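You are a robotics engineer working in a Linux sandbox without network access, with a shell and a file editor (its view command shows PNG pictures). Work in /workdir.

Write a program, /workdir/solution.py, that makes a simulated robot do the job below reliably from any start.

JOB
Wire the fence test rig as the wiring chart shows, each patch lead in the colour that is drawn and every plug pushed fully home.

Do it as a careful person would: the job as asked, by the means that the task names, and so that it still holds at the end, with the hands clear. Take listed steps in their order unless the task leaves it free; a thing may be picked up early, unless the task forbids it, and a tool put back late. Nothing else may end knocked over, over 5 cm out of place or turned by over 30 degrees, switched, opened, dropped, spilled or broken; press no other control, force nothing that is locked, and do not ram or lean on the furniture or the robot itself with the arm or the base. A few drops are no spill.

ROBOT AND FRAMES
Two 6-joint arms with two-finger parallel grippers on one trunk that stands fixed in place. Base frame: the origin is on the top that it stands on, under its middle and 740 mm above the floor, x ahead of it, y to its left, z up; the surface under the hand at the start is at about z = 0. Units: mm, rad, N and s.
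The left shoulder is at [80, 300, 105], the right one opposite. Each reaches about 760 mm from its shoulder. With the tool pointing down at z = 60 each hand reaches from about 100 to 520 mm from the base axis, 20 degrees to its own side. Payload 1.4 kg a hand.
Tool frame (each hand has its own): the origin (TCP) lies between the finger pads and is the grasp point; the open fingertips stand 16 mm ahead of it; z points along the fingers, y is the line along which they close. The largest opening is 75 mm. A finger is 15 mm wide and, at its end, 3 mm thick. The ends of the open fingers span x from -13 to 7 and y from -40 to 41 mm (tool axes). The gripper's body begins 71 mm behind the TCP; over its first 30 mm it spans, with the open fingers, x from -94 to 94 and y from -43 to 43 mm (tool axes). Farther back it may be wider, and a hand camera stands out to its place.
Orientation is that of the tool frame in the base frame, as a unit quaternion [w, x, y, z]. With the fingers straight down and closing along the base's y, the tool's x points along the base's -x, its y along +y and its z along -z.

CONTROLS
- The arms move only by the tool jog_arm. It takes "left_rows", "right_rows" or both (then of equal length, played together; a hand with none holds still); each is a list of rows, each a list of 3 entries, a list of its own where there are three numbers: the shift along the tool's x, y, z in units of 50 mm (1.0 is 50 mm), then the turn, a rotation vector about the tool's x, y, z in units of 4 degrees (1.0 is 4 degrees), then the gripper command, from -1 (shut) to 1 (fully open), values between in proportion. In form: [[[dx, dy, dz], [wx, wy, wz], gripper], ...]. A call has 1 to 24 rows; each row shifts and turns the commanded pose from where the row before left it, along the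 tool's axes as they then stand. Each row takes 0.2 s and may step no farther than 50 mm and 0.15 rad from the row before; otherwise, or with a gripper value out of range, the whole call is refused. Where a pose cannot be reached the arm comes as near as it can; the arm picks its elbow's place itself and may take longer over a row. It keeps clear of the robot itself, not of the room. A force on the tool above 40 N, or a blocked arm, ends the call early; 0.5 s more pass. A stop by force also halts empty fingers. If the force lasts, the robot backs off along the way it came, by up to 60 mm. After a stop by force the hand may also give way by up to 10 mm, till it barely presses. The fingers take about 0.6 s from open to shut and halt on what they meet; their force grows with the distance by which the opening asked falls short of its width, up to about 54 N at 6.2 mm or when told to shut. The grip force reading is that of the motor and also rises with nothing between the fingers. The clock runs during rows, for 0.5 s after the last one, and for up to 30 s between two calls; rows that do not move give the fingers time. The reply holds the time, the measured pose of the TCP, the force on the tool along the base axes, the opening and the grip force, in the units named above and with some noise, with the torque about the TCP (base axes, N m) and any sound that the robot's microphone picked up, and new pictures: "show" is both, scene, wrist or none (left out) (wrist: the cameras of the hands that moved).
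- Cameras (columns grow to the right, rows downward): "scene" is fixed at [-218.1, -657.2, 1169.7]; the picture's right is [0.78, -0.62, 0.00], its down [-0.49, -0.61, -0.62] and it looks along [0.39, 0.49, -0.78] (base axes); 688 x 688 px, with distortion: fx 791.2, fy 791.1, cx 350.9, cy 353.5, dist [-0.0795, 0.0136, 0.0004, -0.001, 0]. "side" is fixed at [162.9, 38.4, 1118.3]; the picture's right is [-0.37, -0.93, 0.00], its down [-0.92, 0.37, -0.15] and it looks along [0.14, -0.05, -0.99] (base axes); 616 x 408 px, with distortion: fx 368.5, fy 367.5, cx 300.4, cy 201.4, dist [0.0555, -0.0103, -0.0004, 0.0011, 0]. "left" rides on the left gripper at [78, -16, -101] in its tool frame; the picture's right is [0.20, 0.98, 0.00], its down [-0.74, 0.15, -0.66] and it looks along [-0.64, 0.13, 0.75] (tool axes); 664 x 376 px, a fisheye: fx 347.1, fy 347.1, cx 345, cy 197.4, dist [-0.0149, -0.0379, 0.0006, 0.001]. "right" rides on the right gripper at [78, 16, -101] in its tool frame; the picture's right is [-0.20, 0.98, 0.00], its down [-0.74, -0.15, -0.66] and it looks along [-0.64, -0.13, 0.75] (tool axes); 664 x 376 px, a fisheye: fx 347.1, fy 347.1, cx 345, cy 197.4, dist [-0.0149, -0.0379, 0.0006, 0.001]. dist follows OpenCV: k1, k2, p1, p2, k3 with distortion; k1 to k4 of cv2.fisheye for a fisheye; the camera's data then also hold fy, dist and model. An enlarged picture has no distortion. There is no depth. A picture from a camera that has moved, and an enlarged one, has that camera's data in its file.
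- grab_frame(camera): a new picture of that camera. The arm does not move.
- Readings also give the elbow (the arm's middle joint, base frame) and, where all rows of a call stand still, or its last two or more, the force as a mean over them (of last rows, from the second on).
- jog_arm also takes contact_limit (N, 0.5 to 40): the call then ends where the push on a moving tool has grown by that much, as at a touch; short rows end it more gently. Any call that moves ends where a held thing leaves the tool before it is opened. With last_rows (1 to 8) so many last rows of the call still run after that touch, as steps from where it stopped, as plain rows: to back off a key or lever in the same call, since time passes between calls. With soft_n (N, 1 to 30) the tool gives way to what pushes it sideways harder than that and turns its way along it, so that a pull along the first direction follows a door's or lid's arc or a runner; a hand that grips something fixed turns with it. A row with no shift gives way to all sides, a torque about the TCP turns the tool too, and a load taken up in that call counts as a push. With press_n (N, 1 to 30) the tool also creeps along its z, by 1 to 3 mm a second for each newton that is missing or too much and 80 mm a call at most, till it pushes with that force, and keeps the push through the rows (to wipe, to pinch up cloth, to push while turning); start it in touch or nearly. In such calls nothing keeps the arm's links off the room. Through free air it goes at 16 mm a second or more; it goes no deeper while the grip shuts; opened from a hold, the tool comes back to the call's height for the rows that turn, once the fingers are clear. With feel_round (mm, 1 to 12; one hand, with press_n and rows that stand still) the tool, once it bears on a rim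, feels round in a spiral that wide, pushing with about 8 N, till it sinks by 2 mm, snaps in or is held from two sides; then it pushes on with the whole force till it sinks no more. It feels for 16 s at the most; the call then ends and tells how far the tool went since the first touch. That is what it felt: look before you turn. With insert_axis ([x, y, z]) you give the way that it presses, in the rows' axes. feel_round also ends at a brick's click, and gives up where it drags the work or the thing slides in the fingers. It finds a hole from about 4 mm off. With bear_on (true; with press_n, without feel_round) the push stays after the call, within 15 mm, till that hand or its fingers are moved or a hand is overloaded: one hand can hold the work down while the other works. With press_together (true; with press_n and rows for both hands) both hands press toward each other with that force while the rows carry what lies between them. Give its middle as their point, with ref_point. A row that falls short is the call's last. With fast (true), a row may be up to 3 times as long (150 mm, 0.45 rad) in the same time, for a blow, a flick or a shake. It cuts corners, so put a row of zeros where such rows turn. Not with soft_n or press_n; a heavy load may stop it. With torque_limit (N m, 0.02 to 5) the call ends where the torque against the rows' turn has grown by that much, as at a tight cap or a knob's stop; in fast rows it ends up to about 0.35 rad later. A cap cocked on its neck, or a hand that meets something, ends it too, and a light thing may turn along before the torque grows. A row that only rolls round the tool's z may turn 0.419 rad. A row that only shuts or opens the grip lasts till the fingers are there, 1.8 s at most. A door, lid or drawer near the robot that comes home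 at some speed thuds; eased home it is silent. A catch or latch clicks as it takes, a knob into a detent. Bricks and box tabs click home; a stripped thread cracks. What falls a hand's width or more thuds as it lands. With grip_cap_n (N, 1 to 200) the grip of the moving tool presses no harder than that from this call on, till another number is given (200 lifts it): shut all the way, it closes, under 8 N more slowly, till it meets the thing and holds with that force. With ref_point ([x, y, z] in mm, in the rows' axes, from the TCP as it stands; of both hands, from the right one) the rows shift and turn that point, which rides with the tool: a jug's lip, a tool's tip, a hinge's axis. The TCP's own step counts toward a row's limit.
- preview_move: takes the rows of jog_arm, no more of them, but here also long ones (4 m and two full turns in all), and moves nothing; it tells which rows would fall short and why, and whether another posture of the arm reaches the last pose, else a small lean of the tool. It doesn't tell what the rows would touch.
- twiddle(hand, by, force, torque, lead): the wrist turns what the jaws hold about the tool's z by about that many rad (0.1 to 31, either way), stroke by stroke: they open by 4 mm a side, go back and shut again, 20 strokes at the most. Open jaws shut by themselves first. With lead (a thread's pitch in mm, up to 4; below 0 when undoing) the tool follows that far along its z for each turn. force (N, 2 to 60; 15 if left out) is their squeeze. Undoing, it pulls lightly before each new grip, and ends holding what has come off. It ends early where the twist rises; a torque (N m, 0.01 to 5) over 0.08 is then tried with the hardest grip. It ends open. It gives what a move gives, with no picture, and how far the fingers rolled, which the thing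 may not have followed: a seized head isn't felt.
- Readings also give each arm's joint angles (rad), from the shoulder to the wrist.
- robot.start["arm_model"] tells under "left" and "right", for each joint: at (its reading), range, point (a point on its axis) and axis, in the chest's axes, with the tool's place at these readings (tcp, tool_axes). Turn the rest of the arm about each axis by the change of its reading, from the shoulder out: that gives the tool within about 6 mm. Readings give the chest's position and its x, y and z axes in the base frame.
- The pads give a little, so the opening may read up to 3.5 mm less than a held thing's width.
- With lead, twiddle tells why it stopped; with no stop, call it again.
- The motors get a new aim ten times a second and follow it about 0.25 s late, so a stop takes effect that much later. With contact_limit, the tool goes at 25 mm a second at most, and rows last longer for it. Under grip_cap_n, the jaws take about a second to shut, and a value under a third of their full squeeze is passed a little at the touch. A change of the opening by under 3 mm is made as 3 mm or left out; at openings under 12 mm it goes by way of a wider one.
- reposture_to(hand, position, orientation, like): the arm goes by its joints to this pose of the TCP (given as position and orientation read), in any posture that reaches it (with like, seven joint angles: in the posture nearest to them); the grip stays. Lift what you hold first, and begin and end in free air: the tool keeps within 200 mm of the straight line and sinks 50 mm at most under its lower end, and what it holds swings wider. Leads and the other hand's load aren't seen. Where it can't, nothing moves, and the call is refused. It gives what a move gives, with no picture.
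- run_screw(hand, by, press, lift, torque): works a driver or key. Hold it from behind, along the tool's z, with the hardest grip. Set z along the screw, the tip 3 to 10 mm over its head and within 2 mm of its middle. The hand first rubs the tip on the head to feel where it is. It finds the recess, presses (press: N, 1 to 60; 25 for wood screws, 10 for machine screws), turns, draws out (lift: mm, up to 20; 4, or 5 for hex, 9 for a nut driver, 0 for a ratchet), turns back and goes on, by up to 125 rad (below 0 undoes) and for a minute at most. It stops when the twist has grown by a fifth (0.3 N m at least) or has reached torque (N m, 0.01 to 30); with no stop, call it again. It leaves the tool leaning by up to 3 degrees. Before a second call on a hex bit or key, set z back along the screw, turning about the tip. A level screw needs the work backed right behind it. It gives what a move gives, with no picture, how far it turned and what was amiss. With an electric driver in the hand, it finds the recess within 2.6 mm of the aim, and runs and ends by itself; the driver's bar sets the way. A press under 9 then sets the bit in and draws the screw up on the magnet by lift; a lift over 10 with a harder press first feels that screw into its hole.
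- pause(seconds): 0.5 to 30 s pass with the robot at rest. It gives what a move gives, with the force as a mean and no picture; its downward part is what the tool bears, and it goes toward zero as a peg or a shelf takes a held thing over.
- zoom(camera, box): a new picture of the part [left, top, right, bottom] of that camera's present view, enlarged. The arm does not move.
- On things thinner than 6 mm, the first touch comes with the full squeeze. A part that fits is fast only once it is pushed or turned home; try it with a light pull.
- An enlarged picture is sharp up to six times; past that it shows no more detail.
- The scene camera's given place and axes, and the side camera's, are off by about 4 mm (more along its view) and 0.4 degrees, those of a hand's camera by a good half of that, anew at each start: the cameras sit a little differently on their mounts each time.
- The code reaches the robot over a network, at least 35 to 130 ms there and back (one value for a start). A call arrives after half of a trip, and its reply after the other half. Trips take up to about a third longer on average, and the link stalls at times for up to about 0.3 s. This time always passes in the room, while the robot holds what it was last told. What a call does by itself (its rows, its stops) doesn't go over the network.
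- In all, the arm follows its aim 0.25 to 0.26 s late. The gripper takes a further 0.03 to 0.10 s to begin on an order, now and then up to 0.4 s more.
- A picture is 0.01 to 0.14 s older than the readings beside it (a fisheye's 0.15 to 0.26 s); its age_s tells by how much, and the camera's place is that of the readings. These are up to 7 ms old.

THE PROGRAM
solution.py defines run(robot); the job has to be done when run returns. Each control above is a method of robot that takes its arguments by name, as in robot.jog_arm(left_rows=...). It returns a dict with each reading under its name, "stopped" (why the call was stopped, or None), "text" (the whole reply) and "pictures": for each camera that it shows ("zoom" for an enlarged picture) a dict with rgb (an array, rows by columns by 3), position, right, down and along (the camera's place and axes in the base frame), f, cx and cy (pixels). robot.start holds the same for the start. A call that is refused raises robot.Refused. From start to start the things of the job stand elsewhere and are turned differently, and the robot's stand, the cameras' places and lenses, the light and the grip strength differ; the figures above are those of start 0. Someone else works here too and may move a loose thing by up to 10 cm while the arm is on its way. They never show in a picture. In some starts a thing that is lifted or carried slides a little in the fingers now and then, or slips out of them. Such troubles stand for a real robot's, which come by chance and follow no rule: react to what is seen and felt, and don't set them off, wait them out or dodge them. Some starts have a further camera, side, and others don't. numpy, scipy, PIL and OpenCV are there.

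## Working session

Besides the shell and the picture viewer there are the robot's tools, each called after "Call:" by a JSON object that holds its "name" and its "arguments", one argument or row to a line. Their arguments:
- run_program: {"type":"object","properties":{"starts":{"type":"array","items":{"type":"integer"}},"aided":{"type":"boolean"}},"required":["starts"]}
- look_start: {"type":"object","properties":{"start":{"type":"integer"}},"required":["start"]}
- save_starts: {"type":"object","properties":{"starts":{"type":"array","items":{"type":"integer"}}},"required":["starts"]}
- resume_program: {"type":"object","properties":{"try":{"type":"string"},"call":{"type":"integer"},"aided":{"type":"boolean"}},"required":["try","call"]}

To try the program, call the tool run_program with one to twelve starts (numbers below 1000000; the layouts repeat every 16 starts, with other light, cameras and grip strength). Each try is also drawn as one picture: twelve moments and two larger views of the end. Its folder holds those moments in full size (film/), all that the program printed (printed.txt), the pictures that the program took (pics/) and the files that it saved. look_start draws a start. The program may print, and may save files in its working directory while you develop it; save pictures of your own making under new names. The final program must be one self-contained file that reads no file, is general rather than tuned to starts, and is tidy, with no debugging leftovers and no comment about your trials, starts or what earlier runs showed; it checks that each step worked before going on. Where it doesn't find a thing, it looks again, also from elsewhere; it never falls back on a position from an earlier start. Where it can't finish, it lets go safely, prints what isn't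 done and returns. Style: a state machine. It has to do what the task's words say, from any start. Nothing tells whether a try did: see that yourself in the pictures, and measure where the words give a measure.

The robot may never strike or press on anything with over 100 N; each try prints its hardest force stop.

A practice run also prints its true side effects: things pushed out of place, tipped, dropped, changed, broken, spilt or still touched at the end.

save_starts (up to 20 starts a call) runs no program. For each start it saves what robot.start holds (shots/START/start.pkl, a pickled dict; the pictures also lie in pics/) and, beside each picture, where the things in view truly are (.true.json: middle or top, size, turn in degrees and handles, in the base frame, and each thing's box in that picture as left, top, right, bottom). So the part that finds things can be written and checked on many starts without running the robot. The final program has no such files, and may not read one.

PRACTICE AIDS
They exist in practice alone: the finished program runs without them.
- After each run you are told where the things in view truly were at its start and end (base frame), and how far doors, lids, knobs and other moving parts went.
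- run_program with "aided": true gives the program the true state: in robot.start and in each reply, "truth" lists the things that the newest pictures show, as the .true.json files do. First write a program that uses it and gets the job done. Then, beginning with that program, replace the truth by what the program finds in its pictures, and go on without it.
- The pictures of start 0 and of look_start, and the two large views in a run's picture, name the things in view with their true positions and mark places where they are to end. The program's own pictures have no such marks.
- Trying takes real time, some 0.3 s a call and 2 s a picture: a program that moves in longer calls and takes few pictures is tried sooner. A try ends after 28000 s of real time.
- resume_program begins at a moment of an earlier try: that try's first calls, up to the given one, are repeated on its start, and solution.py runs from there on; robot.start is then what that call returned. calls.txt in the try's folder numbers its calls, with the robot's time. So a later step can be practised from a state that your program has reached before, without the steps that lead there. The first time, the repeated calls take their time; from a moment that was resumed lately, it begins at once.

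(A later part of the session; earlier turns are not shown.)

```bash
cd /workdir; cat src/m7_plan.py
```

```text
# ---------------------------------------------------------------- poses and ways for a hand with a plug

PLUGGING_TILT = math.radians(40.)  # of the fingers, so that the hand stays clear of the boxes
HANGING_TILT, HANGING_HEIGHT = math.radians(100.), 460.  # of a hand from which a whole lead hangs
PICK_OPENING, HOVER = 27., 27.
SEATED = 15.  # depth of the pin in a socket
LONGEST_SPAN = 262.  # between a lead's plugs; beyond it one drags the other


@dataclasses.dataclass(frozen=True)
class Grip:
    """How a lying plug is taken: the fingers lean toward its pin or, if backward, toward its cable."""
    hand: str
    tilt: float = PLUGGING_TILT
    backward: bool = False

    def heading(self, plug):
        return plug.heading + math.pi * self.backward

    def pose(self, plug, lift=0.8):
        """Tool pose round the plug, with the fingertips that far above its underside."""
        rot = tool_axes(self.heading(plug), self.tilt)
        position = plug.position - level(self.heading(plug)) * (3. + 8. * self.tilt / PLUGGING_TILT)
        position[2] += lift - REST_HEIGHT - (rot @ FINGERTIP)[2]
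        return position, rot


GRIPS = [Grip(hand, tilt, backward) for backward in (False, True) for tilt in (PLUGGING_TILT, 0.35, 0.) for hand in HANDS]


@dataclasses.dataclass
class Move:
    """Takes one end of a lead to a socket, or to a spot on the bench.

    With a flight, the whole lead is hoisted by that end and laid down again as `landing`.
    With a piece, it is that piece of its cable that is drawn to the spot.
    """
    lead: Lead
    end: int
    grip: Grip
    socket: str = None
    spot: Plug = None
    flight: list = None
    landing: Lead = None
    piece: Plug = None

    @property
    def plug(self):
        return self.lead.ends[self.end]


def holding_pose(held, position, heading):
    """Tool pose that holds a plug level, with its middle at a position."""
    pin = held.axes[:, 0]
    up = unit(np.cross(pin, [0., 1., 0.]))
    up *= -np.sign(up[2])
    rot = turn(UP * heading) @ np.array([pin, np.cross(up, pin), up])
    return position - rot @ held.position, rot


def plugging_pose(held, rig, hole, offset):
    """Tool pose with the held pin's tip at an offset (rig axes) from a hole."""
    return holding_pose(held, hole + rig.axes @ (np.array(offset, float) - [PIN_END, 0., 0.]), rig.heading)


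def unfolding(grip, lead, end, top, swing):
    """Places of the hand as it opens a lead's U like a book and then draws it up over the point `top`."""
    start, flat = grip.pose(lead.ends[end])[0], np.array([1., 1., 0.])
    outline = lead.outline
    fold = (outline[np.linalg.norm(outline - start, axis=1).argmax()] - start) * flat * swing
    return [start + 22 * UP, start + 0.16 * fold + 85 * UP, start + 0.45 * fold + 165 * UP,
            0.8 * (start + 0.72 * fold) * flat + 0.2 * top * flat + 240 * UP,
            0.4 * (start + 0.9 * fold) * flat + 0.6 * top * flat + 340 * UP,
            top * flat + 410 * UP, top * flat + HANGING_HEIGHT * UP]


def flight(cell, grip, places, heading):
    """Joint positions, one a row, through these places from the bench upward; None if there is no room.

    The hand starts with that heading; as it rises it turns away from its shoulder and tips the plug up.
    """
    shoulder, path = cell.calibration.chains[grip.hand].points[0], []
    q = cell.reach(grip.hand, places[0], tool_axes(heading, grip.tilt), 14., 0.)
    for place in eased(places, 30.) if q is not None else []:
        outward = math.atan2(place[1] - shoulder[1], place[0] - shoulder[0])
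        rot = tool_axes(heading + np.interp(place[2], (60., 300.), (0., wrap(outward - heading))),
                        np.interp(place[2], (40., 380.), (grip.tilt, HANGING_TILT)))
        q, margin = cell.calibration.joints_for(grip.hand, place, rot, q)
        if margin < 0.05 or cell.clearance(grip.hand, q, 14.) < min(15., place[2] / 8 - 2.):
            return None
        path.append(q)
    return path or None


def eased(places, pace):
    """Points along a line through these places, with the steps growing to that pace and shrinking again."""
    lengths = np.r_[0., np.cumsum(np.linalg.norm(np.diff(places, axis=0), axis=1))]
    shares = np.linspace(0., 1., math.ceil(1.7 * lengths[-1] / pace) + 4)
    shares = shares - 0.8 * np.sin(2 * math.pi * shares) / (2 * math.pi)
    return np.stack([np.interp(shares * lengths[-1], lengths, column) for column in np.transpose(places)], 1)


def arch(rig, wire):
    """Roughly where the cable of a finished wire will lie."""
    left, right = SOCKETS[wire[0]][0], SOCKETS[wire[1]][0]
    angles = np.linspace(0., math.pi, 17)
    across = (left + right) / 2 - (right - left) / 2 * np.cos(angles)
    depth = np.interp(right - left, (79., 147., 222.), (188., 170., 142.))
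    return rig.to_base(np.stack([-depth * np.abs(np.sin(angles)) ** 0.6, -across, 0 * across], 1))


# ---------------------------------------------------------------- choosing the next move

def cramp(gap):
    """The cost of laying a lead that close to something, counted in moves."""
    return (np.maximum(55. - gap, 0.) / 22.) ** 3


class Planner:
    """Chooses the next move, so that no cable is ever laid over a loose lead or lifted by one.

    A lead is wired only when it lies on top, near its sockets, and nothing else lies where its cable
    will sweep. Leads that are in the way are first hoisted and laid aside, the topmost first.
    """
    PATIENCE = 7  # leads laid aside in a row before the rules are waived

    def __init__(self, cell, bench):
        self.cell, self.bench = cell, bench
        self.setbacks, self.laid, self.graspable = [], [], {}

    @property
    def rig(self):
        return self.cell.calibration.rig

    def troubles(self, plug):
        """How often an attempt on the plug that lies here has failed."""
        return sum(np.linalg.norm(place - plug.position) < 18 for place in self.setbacks)

    def assign(self, leads):
        """The wire for each lead: the one it has begun, else the least way from where it lies."""
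        wires = {}
        for colour in COLOURS:
            free = [wire for wire in CHART if wire[2] == colour and not set(wire) & set(self.cell.filled)]
            fresh = [lead for lead in leads if lead.colour == colour and len(lead.loose) == 2]
            wires.update(zip(fresh, min(itertools.permutations(free, len(fresh)), key=lambda order: sum(
                abs(self.rig.along(end.position) - SOCKETS[name][0]) ** 1.3
                for lead, wire in zip(fresh, order) for end, name in zip(lead.ends, wire)))))
        for lead in leads:
            if len(lead.loose) == 1:
                wires[lead] = next(wire for wire in CHART if lead.ends[1 - lead.loose[0]] in wire)
        return wires

    def hindrance(self, plug):
        """The cost of what lies across a plug or where the fingers have to go, and of earlier failures."""
        sides = [self.bench.clutter(plug.around(np.arange(-22, 19, 2), (side * 14, side * 16))) for side in (-1, 1)]
        top = plug.around(np.arange(-12, 11, 1), (-1.5, 0, 1.5))
        across = max(self.bench.value(colour, top).reshape(-1, 3).mean(1).max()
                     for colour in COLOURS if colour != plug.colour)
        return (2. * np.clip(2 * across - 0.7, 0, 1) + 0.5 * min(side.max() for side in sides) ** 2
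                + 0.5 * sum(side.mean() for side in sides) + 0.7 * self.troubles(plug))

    def covers(self, lead, leads):
        """Where other cables lie over this lead: {that lead, or None for a wired one: points}."""
        found, newest = {}, any(np.linalg.norm(lead.outline - place, axis=1).min() < 12 for place in self.laid)
        if lead.path is not None:
            points = np.linspace(lead.path[:-1], lead.path[1:], 5, endpoint=False).reshape(-1, 2)
            own = self.bench.value(lead.colour, points)
            for colour in COLOURS:
                hidden = points[self.bench.value(colour, points) > np.maximum(own + 0.15, 0.5)]
                for other in [other for other in leads if other.colour == colour and other is not lead]:
                    tree = cKDTree(other.outline[:, :2])
                    if colour == lead.colour:
                        found[other] = points[tree.query(points)[0] < 3.]
                    else:
                        near = tree.query(hidden)[0] < 9.
                        found[other], hidden = hidden[near], hidden[~near]
                if len(hidden) > 1 and not newest and any(SOCKETS[name][1] == colour for name in self.cell.filled):
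                    found[None] = hidden
        return {other: points for other, points in found.items() if len(points)}

    # -------- what the hands can do

    def can_grasp(self, grip, plug):
        key = (grip, *np.round(np.r_[plug.position, 100 * plug.heading]))
        if key not in self.graspable:
            position, rot = grip.pose(plug)
            self.graspable[key] = all(self.cell.reach(grip.hand, position + UP * rise, rot, PICK_OPENING, 3.) is not None
                                      for rise in (0., HOVER))
        return self.graspable[key]

    def plugging(self, lead, end, socket):
        """The move that takes this end straight to a socket, or None."""
        plug, hole = lead.ends[end], self.rig.socket(socket)
        for grip in map(Grip, HANDS if plug.position[1] + hole[1] > 0 else HANDS[::-1]):
            held = plug.into(*grip.pose(plug))
            if self.can_grasp(grip, plug) and all(
                    self.cell.reach(grip.hand, *plugging_pose(held, self.rig, hole, (depth, 0, 0)), 14., 1.) is not None
                    for depth in (-12., SEATED)):
                return Move(lead, end, grip, socket)
        return None

    def aftermath(self, lead, end, wire):
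        """The lead with that end plugged in, its other plug turned by the cable; None if it lies unfit for that."""
        way, rig, socket = 2 * end - 1, self.rig, wire[end]
        plug, other = lead.ends[end], lead.ends[1 - end]
        outward = way * (SOCKETS[socket][0] - rig.along(plug.position))
        depths = [-rig.to_rig(each.position)[0] for each in (plug, other)]
        if (outward < -35 or way * (rig.along(plug.position) - rig.along(other.position)) < 12
                or way * (SOCKETS[socket][0] - rig.along(other.at(-RELIEF_END))) < 22
                or np.linalg.norm(end_point(rig, socket) - end_point(rig, other)) > LONGEST_SPAN
                or max(abs(wrap(each.heading - rig.heading)) for each in lead.ends) > 1.2):
            return None
        position = other.position + rig.axes[:, 0] * np.clip(0.25 * (depths[1] - 50), 0, 40)
        heading = rig.heading + way * np.clip(0.005 * outward + 0.004 * (depths[0] - 45), 0., 1.05)
        if rig.to_rig(position)[0] > -75 and any(abs(SOCKETS[name][0] - rig.along(position)) < 50 for name in self.cell.filled):
            return None
        return Lead(lead.colour, [socket, Plug(lead.colour, position, turn(UP * heading))][::-way])

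    def first_plugging(self, lead, end, wire):
        """The move that begins a wire with that end, if the other end can follow; or None."""
        after = self.aftermath(lead, end, wire)
        return after and self.plugging(after, 1 - end, wire[1 - end]) and self.plugging(lead, end, wire[end])

    def spots(self, along):
        """Places on the bench for a single plug, the clear ones near that distance along the rig first."""
        spots = []
        for depth, shift in itertools.product(range(55, 220, 12), range(-72, 73, 12)):
            spot = Plug('', self.rig.to_base([-depth, -along - shift, REST_HEIGHT]), self.rig.axes)
            near = self.bench.clutter(spot.around(np.arange(-24, 31, 2), np.arange(-14, 15, 2))).mean()
            wide = self.bench.clutter(spot.around(np.arange(-45, 41, 3), np.arange(-27, 28, 3))).mean()
            before = min([99.] + [abs(along + shift - SOCKETS[name][0]) for name in self.cell.filled])
            spots.append((300 * near + 100 * wide + 0.15 * abs(shift) + 0.05 * abs(depth - 110)
                          + 30 * (before < 30 and depth < 110) + 20 * self.troubles(spot), spot))
        return [spot for _, spot in sorted(spots, key=lambda entry: entry[0])]

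    def shifting(self, lead, end, socket):
        """The move that lays one plug down straight before its socket, or None."""
        grips = [grip for grip in GRIPS if self.can_grasp(grip, lead.ends[end])]
        for spot in self.spots(SOCKETS[socket][0])[:60] if grips else []:
            for grip in grips:
                if self.can_grasp(grip, spot) and self.plugging(Lead(lead.colour, [spot]), 0, socket):
                    return Move(lead, end, grip, spot=spot)
        return None

    def tugging(self, lead, end):
        """The move that draws a plug that cannot be gripped away from the boxes by its cable, or None."""
        plug, path = lead.ends[end], np.zeros((0, 2)) if lead.path is None else lead.path
        path = path[::-1] if len(path) and np.linalg.norm(path[0] - end_point(self.rig, plug)[:2]) > 15 else path
        for grip, k in itertools.product(GRIPS, range(7, min(30, len(path) - 1), 2)):
            ahead = path[k - 1] - path[k + 1]
            piece = Plug(lead.colour, np.r_[path[k], REST_HEIGHT], turn(UP * math.atan2(ahead[1], ahead[0])))
            spot = Plug(lead.colour, piece.at(-25.) - 60 * self.rig.axes[:, 0], piece.axes)
            if (self.bench.clutter(piece.around(np.arange(-14, 11, 2), (-13, -10, -7, 7, 10, 13))).max() < 0.5
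                    and not self.troubles(piece) and self.can_grasp(grip, piece) and self.can_grasp(grip, spot)):
                return Move(lead, end, grip, spot=spot, piece=piece)
        return None

    def hoists(self, lead, covers):
        """Ways to hoist a lead, the best first: (end, grip, flight up, place at the top)."""
        pinned = np.vstack(list(covers.values())).mean(0) if covers else None

        def cost(choice):
            end, grip = choice
            plug = lead.ends[end]
            near = 0. if pinned is None else -np.linalg.norm(plug.position[:2] - pinned) / 300
            return self.hindrance(plug) + near + 3 * (grip.tilt < PLUGGING_TILT) + 6 * grip.backward

        for end, grip in sorted(itertools.product(lead.loose, GRIPS), key=cost):
            top = self.clear_of_boxes(lead.ends[1 - end].at(-40.) if pinned is None else np.r_[pinned, 0.])
            for swing in (1., 0.6, 0.2) if self.can_grasp(grip, lead.ends[end]) else ():
                places = unfolding(grip, lead, end, top * swing + (1 - swing) * self.clear_of_boxes(lead.ends[1 - end].position), swing)
                up = flight(self.cell, grip, places, grip.heading(lead.ends[end]))
                if up:
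                    yield end, grip, up, places[-1]
                    break

    def clear_of_boxes(self, point, depth=110., beside=-110.):
        """The point, drawn back to that distance from the rig unless it lies beside the row of boxes."""
        if min(self.rig.along(point), SOCKETS['METER EARTH'][0] - self.rig.along(point)) < beside:
            return point
        return point - self.rig.axes[:, 0] * max(0., self.rig.to_rig(point)[0] + depth)

    def relaying(self, lead, hoist, landing):
        """The move that hoists a lead in that way and lays it down as `landing`, or None."""
        (end, grip, up, top), spot = hoist, landing.ends[hoist[0]]
        if not (self.can_grasp(grip, spot) and all(
                any(self.can_grasp(Grip(hand), plug) for hand in HANDS) for plug in landing.ends)):
            return None
        for swing in (1., 0.6, 0.2):
            places = unfolding(grip, landing, end, landing.ends[1 - end].at(20.), swing)
            down = flight(self.cell, grip, places, grip.heading(spot))
            if down:
                corners = [self.clear_of_boxes(place, 110., -1e4) for place in (top, places[-1])]
                across = self.carrying(grip, up[-1], [top] + corners + [places[-1]])
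                return across and Move(lead, end, grip, spot=spot, flight=up + across + down[::-1], landing=landing)
        return None

    def carrying(self, grip, q, places):
        """Joint positions that carry a hanging lead through these places, or None."""
        shoulder, path = self.cell.calibration.chains[grip.hand].points[0], []
        for place in eased(places, 36.):
            rot = tool_axes(math.atan2(place[1] - shoulder[1], place[0] - shoulder[0]), HANGING_TILT)
            q, margin = self.cell.calibration.joints_for(grip.hand, place, rot, q)
            if margin < 0.05 or self.cell.clearance(grip.hand, q, 14.) < 15.:
                return None
            path.append(q)
        return path

    # -------- where a whole lead can be laid

    def sites(self, depths, alongs, headings):
        """Sites for a resting lead, with their outlines and the cost of fixed things and wired cables nearby."""
        grid = box_corners(depths, alongs, headings)
        middles, headings = self.rig.to_base(grid * [-1, -1, 0]), grid[:, 2] + self.rig.heading
        outlines = middles[:, None] + LOOP @ Rotation.from_rotvec(headings[:, None] * UP).inv().as_matrix()
        local, plugs = self.rig.to_rig(outlines)[..., :2], LOOP[:, 0] > -30
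        gaps = [np.minimum(local - BENCH[0], BENCH[1] - local).min(-1) - 25 * plugs,
                outlines[..., 0] - (Bench.FAR - Bench.SHAPE[0]) + 15.]
        gaps += [np.linalg.norm(np.maximum(np.maximum(low[:2] - local, local - high[:2]), 0), axis=-1) - 15 * plugs
                 for low, high in obstacles(self.cell.filled)]
        gaps += [np.linalg.norm(outlines[..., :2] - foot[:2], axis=-1) - 25 - 70 * plugs
                 for foot in [0 * UP] + [chain.points[0] for chain in self.cell.calibration.chains.values()]]
        costs = cramp(np.min(gaps, axis=(0, 2))) + 0.25 * grid[:, 2] ** 2
        for wire in CHART:
            if set(wire[:2]) <= set(self.cell.filled):
                costs += 0.15 * np.exp(-(beyond(outlines[:, plugs], arch(self.rig, wire)) / 22.) ** 2).max(1)
        return middles, headings, outlines, costs

    def laying_aside(self, lead, wires, covers, reserved):
        """The move that lays a lead out of everything's way and outside the reserved shape, or None."""
        middles, headings, outlines, costs = self.sites(
            np.arange(-170., 331., 20.), np.arange(-180., 861., 20.), (-1.35, -0.9, -0.45, 0., 0.45, 0.9, 1.35))
        costs += cramp(beyond(outlines, reserved).min(1) + 5.)
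        for other, wire in wires.items():
            if other is not lead:
                costs += cramp(cKDTree(other.outline[:, :2]).query(outlines[..., :2])[0].min(1))
                costs += np.clip(2. - beyond(outlines, arch(self.rig, wire)).min(1) / 30., 0., 1.)
        aside = np.linalg.norm(middles - self.berth(wires[lead]), axis=1)
        costs += np.clip(aside / 100. - 0.6, 0., 0.8) + aside / 1500.
        costs += 4. * (np.linalg.norm(middles - lead.ends[0].position / 2 - lead.ends[1].position / 2, axis=1) < 40)
        hoists = list(itertools.islice(self.hoists(lead, covers), 3))
        if not hoists:
            return self.tugging(lead, 0) or self.tugging(lead, 1)
        for index in np.argsort(costs)[:400]:
            for hoist in hoists if costs[index] < 9. else []:
                move = self.relaying(lead, hoist, resting(lead.colour, middles[index], headings[index]))
                if move:
                    return move
        return None

    def berth(self, wire):
        """The best place for the plugs of a lead that is to be that wire."""
        return self.rig.to_base([-145., -(SOCKETS[wire[0]][0] + SOCKETS[wire[1]][0]) / 2, 0.])

    # -------- the choice

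    def sweep(self, lead, end, wire):
        """Points round all that a lead's cable passes over as it is wired, that end first."""
        bulge = SOCKETS[wire[end]][0] + 32 * (2 * end - 1)
        return np.vstack([arch(self.rig, wire), lead.outline, self.rig.to_base([[-80, -bulge, 0], [-170, -bulge, 0]])])

    def in_way(self, lead, end, wire, landed, others):
        """Which of the other leads lie where this one will land or sweep, or under its finished cable."""
        points = np.vstack([other.outline for other in others] + [np.zeros((0, 3))])
        owners = [other for other in others for _ in other.outline]
        under, near = beyond(points, arch(self.rig, wire)), beyond(points, lead.outline)
        if len(lead.loose) == 1:
            return {owners[k] for k in np.flatnonzero(under < 4)}
        swept = (beyond(points, self.sweep(lead, end, wire)) < 8) & ((under < 45) | (near > 12))
        return {owners[k] for k in np.flatnonzero((under < 18) | swept | landed & (near < 30))}

    def plans(self, wires, covers):
        """Ways to finish one more wire, the cheapest first: (lead, how it lies by then, first end, leads to move)."""
        plans, fresh = [], [lead for lead in wires if len(lead.loose) == 2]
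        for lead, wire in wires.items():
            layouts = [(0., lead)] if lead not in fresh or None not in covers[lead] else []
            if lead in fresh:
                middles, headings, _, costs = self.sites(
                    np.arange(110., 231., 24.), self.rig.along(self.berth(wire)) + np.arange(-75., 76., 25.), (-0.4, 0., 0.4))
                costs += 0.3 + np.linalg.norm(middles - self.berth(wire), axis=1) / 150.
                layouts += [(costs[k], resting(lead.colour, middles[k], headings[k])) for k in np.flatnonzero(costs < 4)]
            for (cost, layout), end in itertools.product(layouts, lead.loose):
                if lead in fresh and self.aftermath(layout, end, wire) is None:
                    continue
                movers = self.in_way(layout, end, wire, layout is not lead, [each for each in fresh if each is not lead])
                for _ in fresh:
                    movers |= {top for each in movers | {lead} for top in covers[each] if top in fresh}
                if layout is not lead:
                    plans.append((cost + len(movers | {lead}), lead, layout, end, movers | {lead}))
                elif lead not in movers:
                    cost = self.hindrance(lead.ends[end]) + (0.5 * self.hindrance(lead.ends[1 - end]) if lead in fresh else -10.)
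                    if lead in fresh:
                        cost += np.linalg.norm(end_point(self.rig, wire[end]) - end_point(self.rig, lead.ends[1 - end])) / 2000
                    plans.append((cost + len(movers), lead, layout, end, movers))
        return [plan[1:] for plan in sorted(plans, key=lambda plan: plan[0])]

    def wiring(self, lead, end, wire):
        """The move that wires this end of a lead as it lies, or makes a begun lead's last plug fit for it."""
        if len(lead.loose) == 2:
            return self.first_plugging(lead, end, wire)
        socket = next(name for name in wire[:2] if name not in self.cell.filled)
        if self.troubles(lead.ends[end]) > 2:
            return self.tugging(lead, end) or self.shifting(lead, end, socket)
        return self.plugging(lead, end, socket) or self.shifting(lead, end, socket) or self.tugging(lead, end)

    def choose(self, leads):
        """The best next move, or None."""
        wires, self.graspable = self.assign(leads), {}
        covers = {lead: self.covers(lead, leads) for lead in leads}
        plans, hoists, stuck = self.plans(wires, covers), {}, set()
        for lead, layout, end, movers in plans if len(self.laid) < self.PATIENCE else []:
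            wiring = None if movers & stuck else self.wiring(layout, end, wires[lead])
            if wiring and not movers:
                return wiring
            if wiring and movers == {lead}:
                if lead not in hoists:
                    hoists[lead] = list(itertools.islice(self.hoists(lead, covers[lead]), 3))
                for move in filter(None, (self.relaying(lead, hoist, layout) for hoist in hoists[lead])):
                    return move
                if any(self.can_grasp(grip, layout.ends[k]) for k, grip, _, _ in hoists[lead]):
                    continue
            if wiring:
                mover = min(movers, key=lambda each: (sum(map(len, covers[each].values())), each is lead))
                move = self.laying_aside(mover, wires, covers[mover], self.sweep(layout, end, wires[lead]))
                if move:
                    return move
                stuck.add(mover)
        forced = (self.wiring(lead, end, wires[lead]) for lead in sorted(leads, key=lambda each: (len(each.loose), len(covers[each])))
                  for end in lead.loose)
        return next(filter(None, forced), None)
```

```bash
cd /workdir; cat src/m8_job.py
```

```text
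# ---------------------------------------------------------------- the job, as a state machine

class State(enum.Enum):
    CALIBRATE = enum.auto()
    SURVEY = enum.auto()
    CHOOSE = enum.auto()
    INSPECT = enum.auto()
    GRASP = enum.auto()
    AIM = enum.auto()
    SEEK = enum.auto()
    PRESS = enum.auto()
    RELEASE = enum.auto()
    RELAY = enum.auto()
    LAY_DOWN = enum.auto()
    TUG = enum.auto()
    CHECK = enum.auto()
    RESEAT = enum.auto()
    RECOVER = enum.auto()
    FINISH = enum.auto()
    DONE = enum.auto()


class Job:
    """One method for each state; each returns the next state."""
    SEARCH_POSES = [  # of the left hand (x, y, z, heading, tilt), mirrored for the right
        (240, 130, 140, -0.3, 0.5), (260, 60, 120, -0.1, 0.45), (220, 220, 170, -0.6, 0.5), (200, 120, 170, 0., 0.6),
        (280, 100, 150, 0.3, 0.4), (280, 100, 150, -0.7, 0.4)]
    CALIBRATION_POSES = [  # of the left hand (distance from the rig, y, z, heading, tilt, roll)
        (190, 40, 90, -0.5, 0.7, -0.43), (110, 40, 90, 0., 0., 0.), (110, 170, 90, -0.5, 0.35, 0.43),
        (270, 170, 160, 0., 0.7, -0.43), (110, 170, 90, 0.5, 0.7, -0.43), (110, 170, 90, 0.5, 0.7, 0.43),
        (110, 300, 90, -0.5, 0.7, -0.43), (90, 250, 70, 0., 0.7, 0.)]
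    ENOUGH = 0.55  # a view's worth at which the bench is seen well
    RECOVERIES = 12  # stopped moves after which the job is given up

    def __init__(self, robot):
        self.cell = Cell(robot)
        self.calibration = self.cell.calibration
        self.bench = self.planner = self.move = self.arm = self.hole = self.line = None
        self.posts, self.leads, self.doubtful, self.checked = [], [], [], False
        self.moves = self.searches = self.unseen = self.recoveries = self.attempts = 0

    @property
    def rig(self):
        return self.calibration.rig

    def run(self, state=State.CALIBRATE):
        while state is not State.DONE:
            try:
                state = getattr(self, state.name.lower())()
            except (Blocked, self.cell.robot.Refused) as trouble:
                print('%s: %s' % (state.name.lower(), trouble))
                self.recoveries += 1
                state = State.DONE if state is State.FINISH else State.RECOVER

    # -------- getting to know the rig

    def calibrate(self):
        if not all(self.find_rig(arm) and self.calibrate_arm(arm) for arm in self.cell.arms.values()):
            print('The rig was not found.')
            return State.FINISH
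        for view in list(self.calibration.sightings):
            self.calibration.note(view, measure_sockets(view, self.calibration.rig, 3.))
        self.calibration.solve()
        self.bench = Bench(self.calibration, self.cell.filled)
        self.planner = Planner(self.cell, self.bench)
        for hand, depth, y, heading in itertools.product(HANDS, range(-70, 360, 70), range(-60, 660, 90), (-0.9, 0., 0.9)):
            position = np.array([self.rig.origin[0] - depth, y * self.cell.arms[hand].side, 160.])
            q = self.cell.reach(hand, position, tool_axes(heading, 0.1), 0., 25.)
            if q is not None and self.bench.in_zone(position):
                worth = self.bench.worth(self.cell.imagine(hand, q, 0.), Bench.COARSE)
                self.posts.append((hand, q, position, cv2.erode(worth, np.ones((3, 3)))))
        return State.SURVEY

    def find_rig(self, arm):
        """Looks about until this arm's camera has seen the charge controller twice."""
        count = 0
        for x, y, z, heading, tilt in self.SEARCH_POSES:
            q = self.cell.reach(arm.hand, np.array([x, y * arm.side, z]), tool_axes(heading * arm.side, tilt),
                                WIDE_OPEN, 20.)
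            if q is not None and count < 2:
                self.cell.travel(arm, q)
                view = self.cell.look(arm)
                self.calibration.note(view, find_controller(view))
                count += view in self.calibration.sightings
        if count:
            if self.calibration.rig is None:
                self.calibration.guess_rig()
            self.calibration.solve(1.5)
        return count > 0

    def calibrate_arm(self, arm):
        """Measures the sockets from many sides, and the fingertips in the same pictures."""
        calibration = self.calibration
        views = [view for view in calibration.sightings if view.hand == arm.hand]
        for view in views:
            calibration.note(view, measure_sockets(view, calibration.rig, 8.))
        calibration.solve(0.3)
        for distance, y, z, heading, tilt, roll in self.CALIBRATION_POSES:
            rot = tool_axes(heading * arm.side, 0.) @ turn([-roll * arm.side, 0., 0.]) @ turn([0., -tilt, 0.])
            face = calibration.rig.socket('BAT -')[0]
            choices = [self.cell.reach(arm.hand, np.array([face - distance - back, y * arm.side, z + back / 2]), rot,
                                       WIDE_OPEN, 30.) for back in (0., 25., 50.)]
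            for q in [q for q in choices if q is not None][:1]:
                self.cell.travel(arm, q)
                views.append(self.cell.look(arm))
                calibration.note(views[-1], measure_sockets(views[-1], calibration.rig, 10.))
                calibration.solve(0.3)
        tips = [find_fingertip([calibration.place(view) for view in views], side) for side in (-1, 1)]
        calibration.fingertips += [(arm.hand,) + tip for tip in tips if tip is not None]
        return calibration.solve(0.3) < 0.02 and sum(view in calibration.sightings for view in views) >= 4

    # -------- finding the leads

    def survey(self):
        """Takes pictures from above until the parts of the bench that may have changed are seen."""
        posts, wanted = list(self.posts), np.maximum(self.bench.interest, 0.4 * (self.searches > 1))
        random = np.random.default_rng(self.moves + self.searches)
        luck = list(random.uniform(1. if self.searches < 2 else 0.5, 1., len(posts)))
        while posts:
            quality = cv2.resize(self.bench.quality, wanted.shape[::-1], interpolation=cv2.INTER_AREA)
            need = wanted * (1 - quality / 0.6)
            gains = np.array([(need * np.maximum(np.minimum(worth, self.ENOUGH) - quality, 0)).sum()
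                              for _, _, _, worth in posts])
            if gains.max() < (3.5 if self.searches else 11.):
                break
            ways = np.array([np.linalg.norm(self.cell.arms[hand].pose[0] - position) + 300 * self.cell.arms[hand].parked
                             for hand, _, position, _ in posts])
            best = int(np.argmax(gains * luck / (1 + ways / 700)))
            (hand, q, _, _), _ = posts.pop(best), luck.pop(best)
            try:
                self.cell.travel(self.cell.arms[hand], q, 0.)
            except NoWay:
                continue
            self.bench.add(self.steadied(self.cell.look(self.cell.arms[hand])))
        return State.CHOOSE

    def steadied(self, view):
        """Uses the sockets in a view to better the calibration and the view's own pose."""
        sockets = measure_sockets(view, self.rig, 7., self.cell.filled)
        if len(sockets) > 2 and len(self.calibration.sightings) < 44:
            self.calibration.note(view, sockets)
            self.calibration.solve(rounds=2)
        self.calibration.refine(view, sockets)
        return view

    def choose(self):
        """Pairs the plugs up and picks the next move; looks harder first if some have gone missing."""
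        if self.moves >= 70 or len(self.cell.filled) == len(SOCKETS):
            return State.FINISH if self.checked or self.moves >= 70 else State.CHECK
        if self.cell.pops:
            return State.CHECK
        found = [lead for colour in COLOURS for lead in find_leads(self.bench, colour, self.leads)]
        anchored = {end for lead in found for end in lead.ends}
        lost = [lead for lead in self.leads if len(lead.loose) == 1 and lead.ends[1 - lead.loose[0]] not in anchored]
        unseen = len(SOCKETS) - len(self.cell.filled) - sum(len(lead.loose) for lead in found)
        self.move = self.planner.choose(found) if unseen <= self.unseen or self.searches > 1 else None
        if self.move is None:
            self.searches += 1
            if self.searches > 1:
                self.bench.forget()
            return State.SURVEY if self.searches <= 4 else State.FINISH
        self.leads, self.arm, self.unseen = found + lost, self.cell.arms[self.move.grip.hand], unseen
        self.moves, self.searches, self.attempts, self.checked = self.moves + 1, 0, 0, False
        return State.INSPECT if self.move.piece is None else State.TUG

    def disturbed(self, margin=55.):
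        """Forgets the part of the bench that the present move may have changed."""
        move, hand = self.move, self.arm.pose[0][None]
        before = np.vstack([move.lead.outline] + [end_point(self.rig, end) for end in move.lead.ends])
        if move.landing is None:
            self.bench.forget(np.vstack([before, hand, hand - 190 * self.rig.axes[:, 0]]), margin)
        else:
            touching = [lead.outline for lead in self.leads if beyond(lead.outline, before).min() < 10]
            self.bench.forget(np.vstack(touching + [before]), margin)
            self.bench.forget(np.vstack([move.landing.outline, hand]), margin + 25.)
            self.bench.expect(move.landing.outline)

    def setback(self, what):
        print('%s %s plug' % (what, self.move.plug.colour))
        self.planner.setbacks.append(self.move.plug.position)
        self.bench.forget(self.move.lead.outline, 110.)
        return State.SURVEY

    # -------- picking a plug up

    def inspect(self):
        """Hovers over the plug and measures how it lies."""
        move, arm = self.move, self.arm
        position, rot = move.grip.pose(move.plug)
        self.cell.travel(arm, self.cell.reach(arm.hand, position + HOVER * UP, rot, PICK_OPENING, 0.), PICK_OPENING)
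        arm.settle(position + HOVER * UP, rot)
        view = self.cell.look(arm, move.plug.around((-30, 0, 32), (-21, 21)))
        plug = fit_plug(view, move.plug, (3.5, 3., 2., 0.2, 0.06, 0.09))
        if plug.score < 0.55 or not shows_colour(view, plug):
            return self.setback('Could not make out a')
        plug.position[2] = max(REST_HEIGHT, plug.position[2] - 1.2)
        move.lead.ends[move.end] = plug
        return State.GRASP

    def grasp(self):
        move, arm = self.move, self.arm
        position, rot = move.grip.pose(move.plug, 0.8 + 3.7 * (self.planner.troubles(move.plug) % 2))
        arm.slide(position + 19 * UP, rot, 2)
        arm.slide(position, rot, 4, 2)
        lying = move.plug.into(*arm.pose)
        arm.grip(0.)
        if not self.holding():
            arm.grip(PICK_OPENING - 4)
            arm.slide(position + HOVER * UP, rot, 3)
            return self.setback('Got no clean hold of a')
        pin = unit(lying.axes[:, 0] * [1, 0, 1])
        arm.held = Plug(lying.colour, lying.position * [1, 0, 1], np.array([pin, [0, 1, 0], np.cross(pin, [0, 1, 0])]).T)
        return State.AIM if move.socket else State.RELAY if move.flight else State.LAY_DOWN

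    def holding(self):
        return 12.2 < self.arm.width < 15.2

    # -------- plugging it in

    def tip(self):
        """The held pin's tip from the hole, in the rig's axes."""
        return (self.arm.held.out_of(*self.arm.pose).at(PIN_END) - self.hole) @ self.rig.axes

    def joints_at(self, offset):
        return self.arm.joints_for(*plugging_pose(self.arm.held, self.rig, self.hole, offset))

    def aim(self):
        """Holds the pin before the socket and measures both in one picture."""
        arm, name = self.arm, self.move.socket
        self.attempts += 1
        self.hole = self.rig.socket(name) if self.attempts == 1 else self.hole
        pose = plugging_pose(arm.held, self.rig, self.hole, (-10., 0., 0.))
        goal = self.cell.reach(arm.hand, *pose, 14., 3.)
        if self.attempts > 6 or goal is None or self.cell.reach(
                arm.hand, *plugging_pose(arm.held, self.rig, self.hole, (SEATED, 0., 0.)), 14., 1.) is None:
            return State.LAY_DOWN
        if self.attempts == 1:
            self.cell.travel(arm, goal)
        else:
            arm.slide(*pose, 3, 0)
        arm.settle(*pose)
        if not self.holding():
            return State.RECOVER
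        names = sorted(SOCKETS, key=lambda other: (abs(SOCKETS[other][0] - SOCKETS[name][0]), other in self.cell.filled))[:2]
        guess = arm.held.out_of(*arm.pose)
        view = self.cell.look(arm, np.vstack([centre + box_corners((0,), (-15, 15), (-15, 15)) for centre in (
            guess.at(-BODY_HALF), self.rig.socket(names[0]), self.rig.socket(names[1]))]))
        plug = fit_plug(view, guess, (3., 0.6, 3., 0.2, 0.12, 0.015))
        if plug.score < 0.5:
            return State.AIM
        arm.held, self.hole = plug.into(view.tcp, view.tool), self.rig.socket(name) + socket_shift(view, self.rig, names, plug)
        turned = np.linalg.norm(turn_vector(plugging_pose(arm.held, self.rig, self.hole, 0 * UP)[1] @ pose[1].T))
        return State.SEEK if np.linalg.norm(self.tip()[1:]) < 5. and turned < 0.06 else State.AIM

    def seek(self):
        """Wipes the pin lightly over the socket in a spiral, and feels whether it has sunk in."""
        wide = 3.2 + 0.4 * self.attempts
        self.arm.glide([self.joints_at((depth, 0., 0.)) for depth in (-8., -6., -4., -4.)])
        offsets = [(-2., 0., 0.), (0., 0., 0.), (1., 0., 0.)] + [
            (1., radius * math.cos(0.9 * k), radius * math.sin(0.9 * k)) for k, radius in enumerate(np.linspace(0.6, wide, 21))]
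        self.arm.glide([self.joints_at(offset) for offset in offsets], [0., 0., 1.] + [2.] * 21)
        self.cell.heard, self.line = '', self.tip()[1:]
        if self.push((10., 10., 2), (10., 10., 2)) and self.tip()[0] > 5.:
            return State.PRESS
        return self.draw_back()

    def push(self, *strokes):
        """Moves the pin along the socket's axis by strokes of (depth, force, rows). False if it was stopped."""
        commands = [self.arm.aim]
        for depth, force, rows in strokes:
            q = self.joints_at(np.r_[depth, self.line])
            commands += list(np.linspace(commands[-1], q + self.arm.push_offset(q, force), rows + 1)[1:])
        return self.arm.send(commands[1:])

    def draw_back(self):
        self.push((5., 0., 2), (-6., -3., 3), (-12., 0., 2), (-12., 0., 1))
        return State.AIM if self.holding() else State.RECOVER

    def press(self):
        """Pushes and eases off, each time harder, until the plug has snapped home."""
        for force in (26., 30., 34.):
            ran = self.push((12., force, 4), (12., force, 2), (SEATED, 0., 5), (SEATED, 0., 1))
            if 'snap' in self.cell.heard or ran and self.tip()[0] > SEATED - 1.2:
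                return State.RELEASE
            if not ran or self.tip()[0] < 5.:
                break
        return self.draw_back()

    def release(self):
        """Lets go and checks in a picture that the plug sits flush; if not, takes hold again."""
        arm, move = self.arm, self.move
        guess, (position, rot) = arm.held.out_of(*arm.pose), arm.pose
        arm.grip(24.)
        view = self.cell.look(arm, guess.at(-BODY_HALF) + box_corners((0, 27), (-16, 16), (-16, 16)))
        plug = fit_plug(view, guess, (3., 1.5, 1.5, 0.2, 0.04, 0.04))
        if plug.score > 0.6 and self.rig.to_rig(plug.at(BODY_HALF))[0] < -3. and self.attempts < 4:
            arm.grip(0.)
            arm.held, self.attempts, self.cell.heard = plug.into(view.tcp, view.tool), self.attempts + 1, ''
            return State.PRESS if self.holding() else State.RECOVER
        arm.held = None
        arm.slide(position + 30 * UP - 5 * self.rig.axes[:, 0], rot, 3, 0)
        self.cell.filled.append(move.socket)
        self.planner.laid.clear()
        self.disturbed()
        move.lead.ends[move.end] = move.socket
        return State.RESEAT if self.doubtful else State.CHOOSE if len(self.cell.filled) == len(SOCKETS) else State.SURVEY

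    # -------- making sure that the plugs have stayed in

    def check(self):
        """Looks at all the seated plugs from above, for any that have been pulled out or stand proud."""
        self.cell.pops, self.checked, self.moves = 0, True, self.moves + 1
        names = list(SOCKETS)
        for group in (names[:4], names[4:8], names[8:12], names[12:]):
            middle = np.mean([self.rig.socket(name) for name in group], 0)
            arm, group = self.cell.arms[HANDS[int(middle[1] < 0)]], [name for name in group if name in self.cell.filled]
            q = self.cell.reach(arm.hand, middle - 55 * self.rig.axes[:, 0] + 95 * UP, tool_axes(self.rig.heading, 0.), 60., 8.)
            if group and q is not None:
                self.cell.travel(arm, q, 60.)
                for first in range(0, len(group), 2):
                    self.check_plugs(arm, group[first:first + 2])
        return State.RESEAT

    def check_plugs(self, arm, names):
        homes = [Plug(SOCKETS[name][1], self.rig.socket(name) - BODY_HALF * self.rig.axes[:, 0], self.rig.axes) for name in names]
        view = self.cell.look(arm, np.vstack([home.around((-45, 30), (-18, 18)) for home in homes]))
        for name, home in zip(names, homes):
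            plug = fit_plug(view, home, (5., 1.5, 0.7, 0.2, 0.04, 0.04))
            if locate_disc(view, self.rig, name, 5.) is not None:
                self.unplugged(name)
            elif plug.score < 0.5 or not shows_colour(view, plug):
                self.doubtful.append((name, home))
            elif (home.position - plug.position) @ self.rig.axes[:, 0] > 3.:
                self.doubtful.append((name, plug))

    def unplugged(self, name):
        """Takes note that a plug has left its socket."""
        print('The plug in %s has come out' % name)
        self.cell.filled.remove(name)
        wire = next(wire for wire in CHART if name in wire)
        fallen = Plug(wire[2], end_point(self.rig, name) * [1, 1, 0], self.rig.axes)
        self.leads = [lead for lead in self.leads if not set(lead.ends) & set(wire)]
        if set(wire) & set(self.cell.filled):
            self.leads.append(Lead(wire[2], [fallen if each == name else each for each in wire[:2]]))
        self.bench.forget(arch(self.rig, wire), 90.)

    def reseat(self):
        """Puts the open fingers round a doubtful plug, to look at it closely and push it home if need be."""
        if not self.doubtful:
            return State.SURVEY if len(self.cell.filled) < len(SOCKETS) else State.CHOOSE
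        name, plug = self.doubtful.pop()
        wire, self.hole = next(wire for wire in CHART if name in wire), self.rig.socket(name)
        grip = Grip(HANDS[int(self.hole[1] < 0)])
        (position, rot), arm = grip.pose(plug), self.cell.arms[grip.hand]
        self.cell.travel(arm, arm.joints_for(position + HOVER * UP, rot), 24.)
        arm.settle(position + HOVER * UP, rot)
        view = self.cell.look(arm, plug.around((-30, 0, 32), (-21, 21)))
        plug = fit_plug(view, plug, (4., 2., 1.5, 0.2, 0.06, 0.06))
        if plug.score < 0.5 and locate_disc(view, self.rig, name, 5.) is not None:
            self.unplugged(name)
        if plug.score < 0.5 or self.rig.to_rig(plug.at(BODY_HALF))[0] > -2.5:
            return State.RESEAT
        arm.slide(*grip.pose(plug), 5, 2)
        self.cell.filled.remove(name)
        self.move = Move(Lead(wire[2], list(wire[:2]), arch(self.rig, wire)[:, :2]), wire.index(name), grip, name)
        self.arm, self.attempts, self.checked, self.cell.heard = arm, 2, False, ''
        arm.held = plug.into(*arm.pose)
        arm.grip(0.)
        self.line = self.tip()[1:]
        return State.PRESS if self.holding() else State.RELEASE

    # -------- putting things down

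    def relay(self):
        """Hoists the whole lead by the held plug, carries it and folds it down at its new place."""
        self.arm.glide(list(np.linspace(self.arm.joints, self.move.flight[0], 3)[1:-1]) + self.move.flight)
        if not self.holding():
            return State.RECOVER
        self.set_down(self.move.spot)
        self.move.lead.ends, self.move.lead.path = self.move.landing.ends, self.move.landing.path
        return State.SURVEY

    def laying_pose(self, spot):
        position, rot = holding_pose(self.arm.held, spot.position + 1.5 * UP, spot.heading)
        return np.maximum(position, [-1e4, -1e4, 1. - (rot @ FINGERTIP)[2]]), rot

    def lay_down(self):
        """Lays the held plug on the move's spot, or on a clear one nearby."""
        arm, spots = self.arm, self.planner.spots(self.rig.along(self.arm.pose[0]))
        for spot in spots if self.move.spot is None else [self.move.spot] + spots:
            position, rot = self.laying_pose(spot)
            over = self.cell.reach(arm.hand, position + 20 * UP, rot, PICK_OPENING, 4.)
            if over is not None and self.cell.reach(arm.hand, position, rot, PICK_OPENING, 4.) is not None:
                self.cell.travel(arm, over)
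                self.set_down(spot)
                return State.SURVEY
        self.set_down(None)
        return State.SURVEY

    def set_down(self, spot):
        """Lowers the held plug onto the spot under it, if any, and lets go."""
        arm = self.arm
        if spot is not None:
            arm.slide(*self.laying_pose(spot), 4)
        laid, arm.held = arm.held.out_of(*arm.pose), None
        arm.grip(PICK_OPENING)
        position, rot = arm.pose
        arm.slide(position + HOVER * UP, rot, 3, 0)
        self.disturbed()
        self.move.lead.ends[self.move.end] = laid
        self.planner.laid.append(laid.position)

    def tug(self):
        """Pinches a cable and draws it away from the boxes."""
        move, arm = self.move, self.arm
        position, rot = move.grip.pose(move.piece, 0.)
        self.planner.setbacks.append(move.piece.position)
        self.cell.travel(arm, self.cell.reach(arm.hand, position + HOVER * UP, rot, PICK_OPENING, 0.), 17.)
        arm.settle(position + HOVER * UP, rot)
        arm.slide(position, rot, 5, 2)
        arm.grip(0.)
        if arm.width < 6.:
            position, rot = move.grip.pose(move.spot, 3.)
            arm.slide(position, rot, 8)
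        arm.grip(17.)
        arm.slide(position + HOVER * UP, rot, 3, 0)
        self.disturbed(80.)
        return State.SURVEY

    # -------- when things go wrong, and the end

    def recover(self):
        """After a drop or a stop: lets go safely and looks at the whole bench anew."""
        arm = self.arm
        if arm is not None and arm.held is not None:
            if self.holding() and self.recoveries <= self.RECOVERIES:
                self.move.spot = self.move.landing = None
                return State.LAY_DOWN
            print('Lost hold of a %s plug' % arm.held.colour)
            arm.held = None
            arm.grip(PICK_OPENING)
        if self.bench is None or self.recoveries > self.RECOVERIES:
            return State.FINISH
        self.bench.forget()
        return State.SURVEY

    def finish(self):
        for arm in self.cell.arms.values():
            if not arm.parked:
                self.cell.park(arm)
        undone = ['%s to %s (%s)' % wire for wire in CHART if not set(wire[:2]) <= set(self.cell.filled)]
        print('Not wired: ' + '; '.join(undone) if undone else 'The rig is wired as the chart shows.')
        return State.DONE


def run(robot):
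    Job(robot).run()
```

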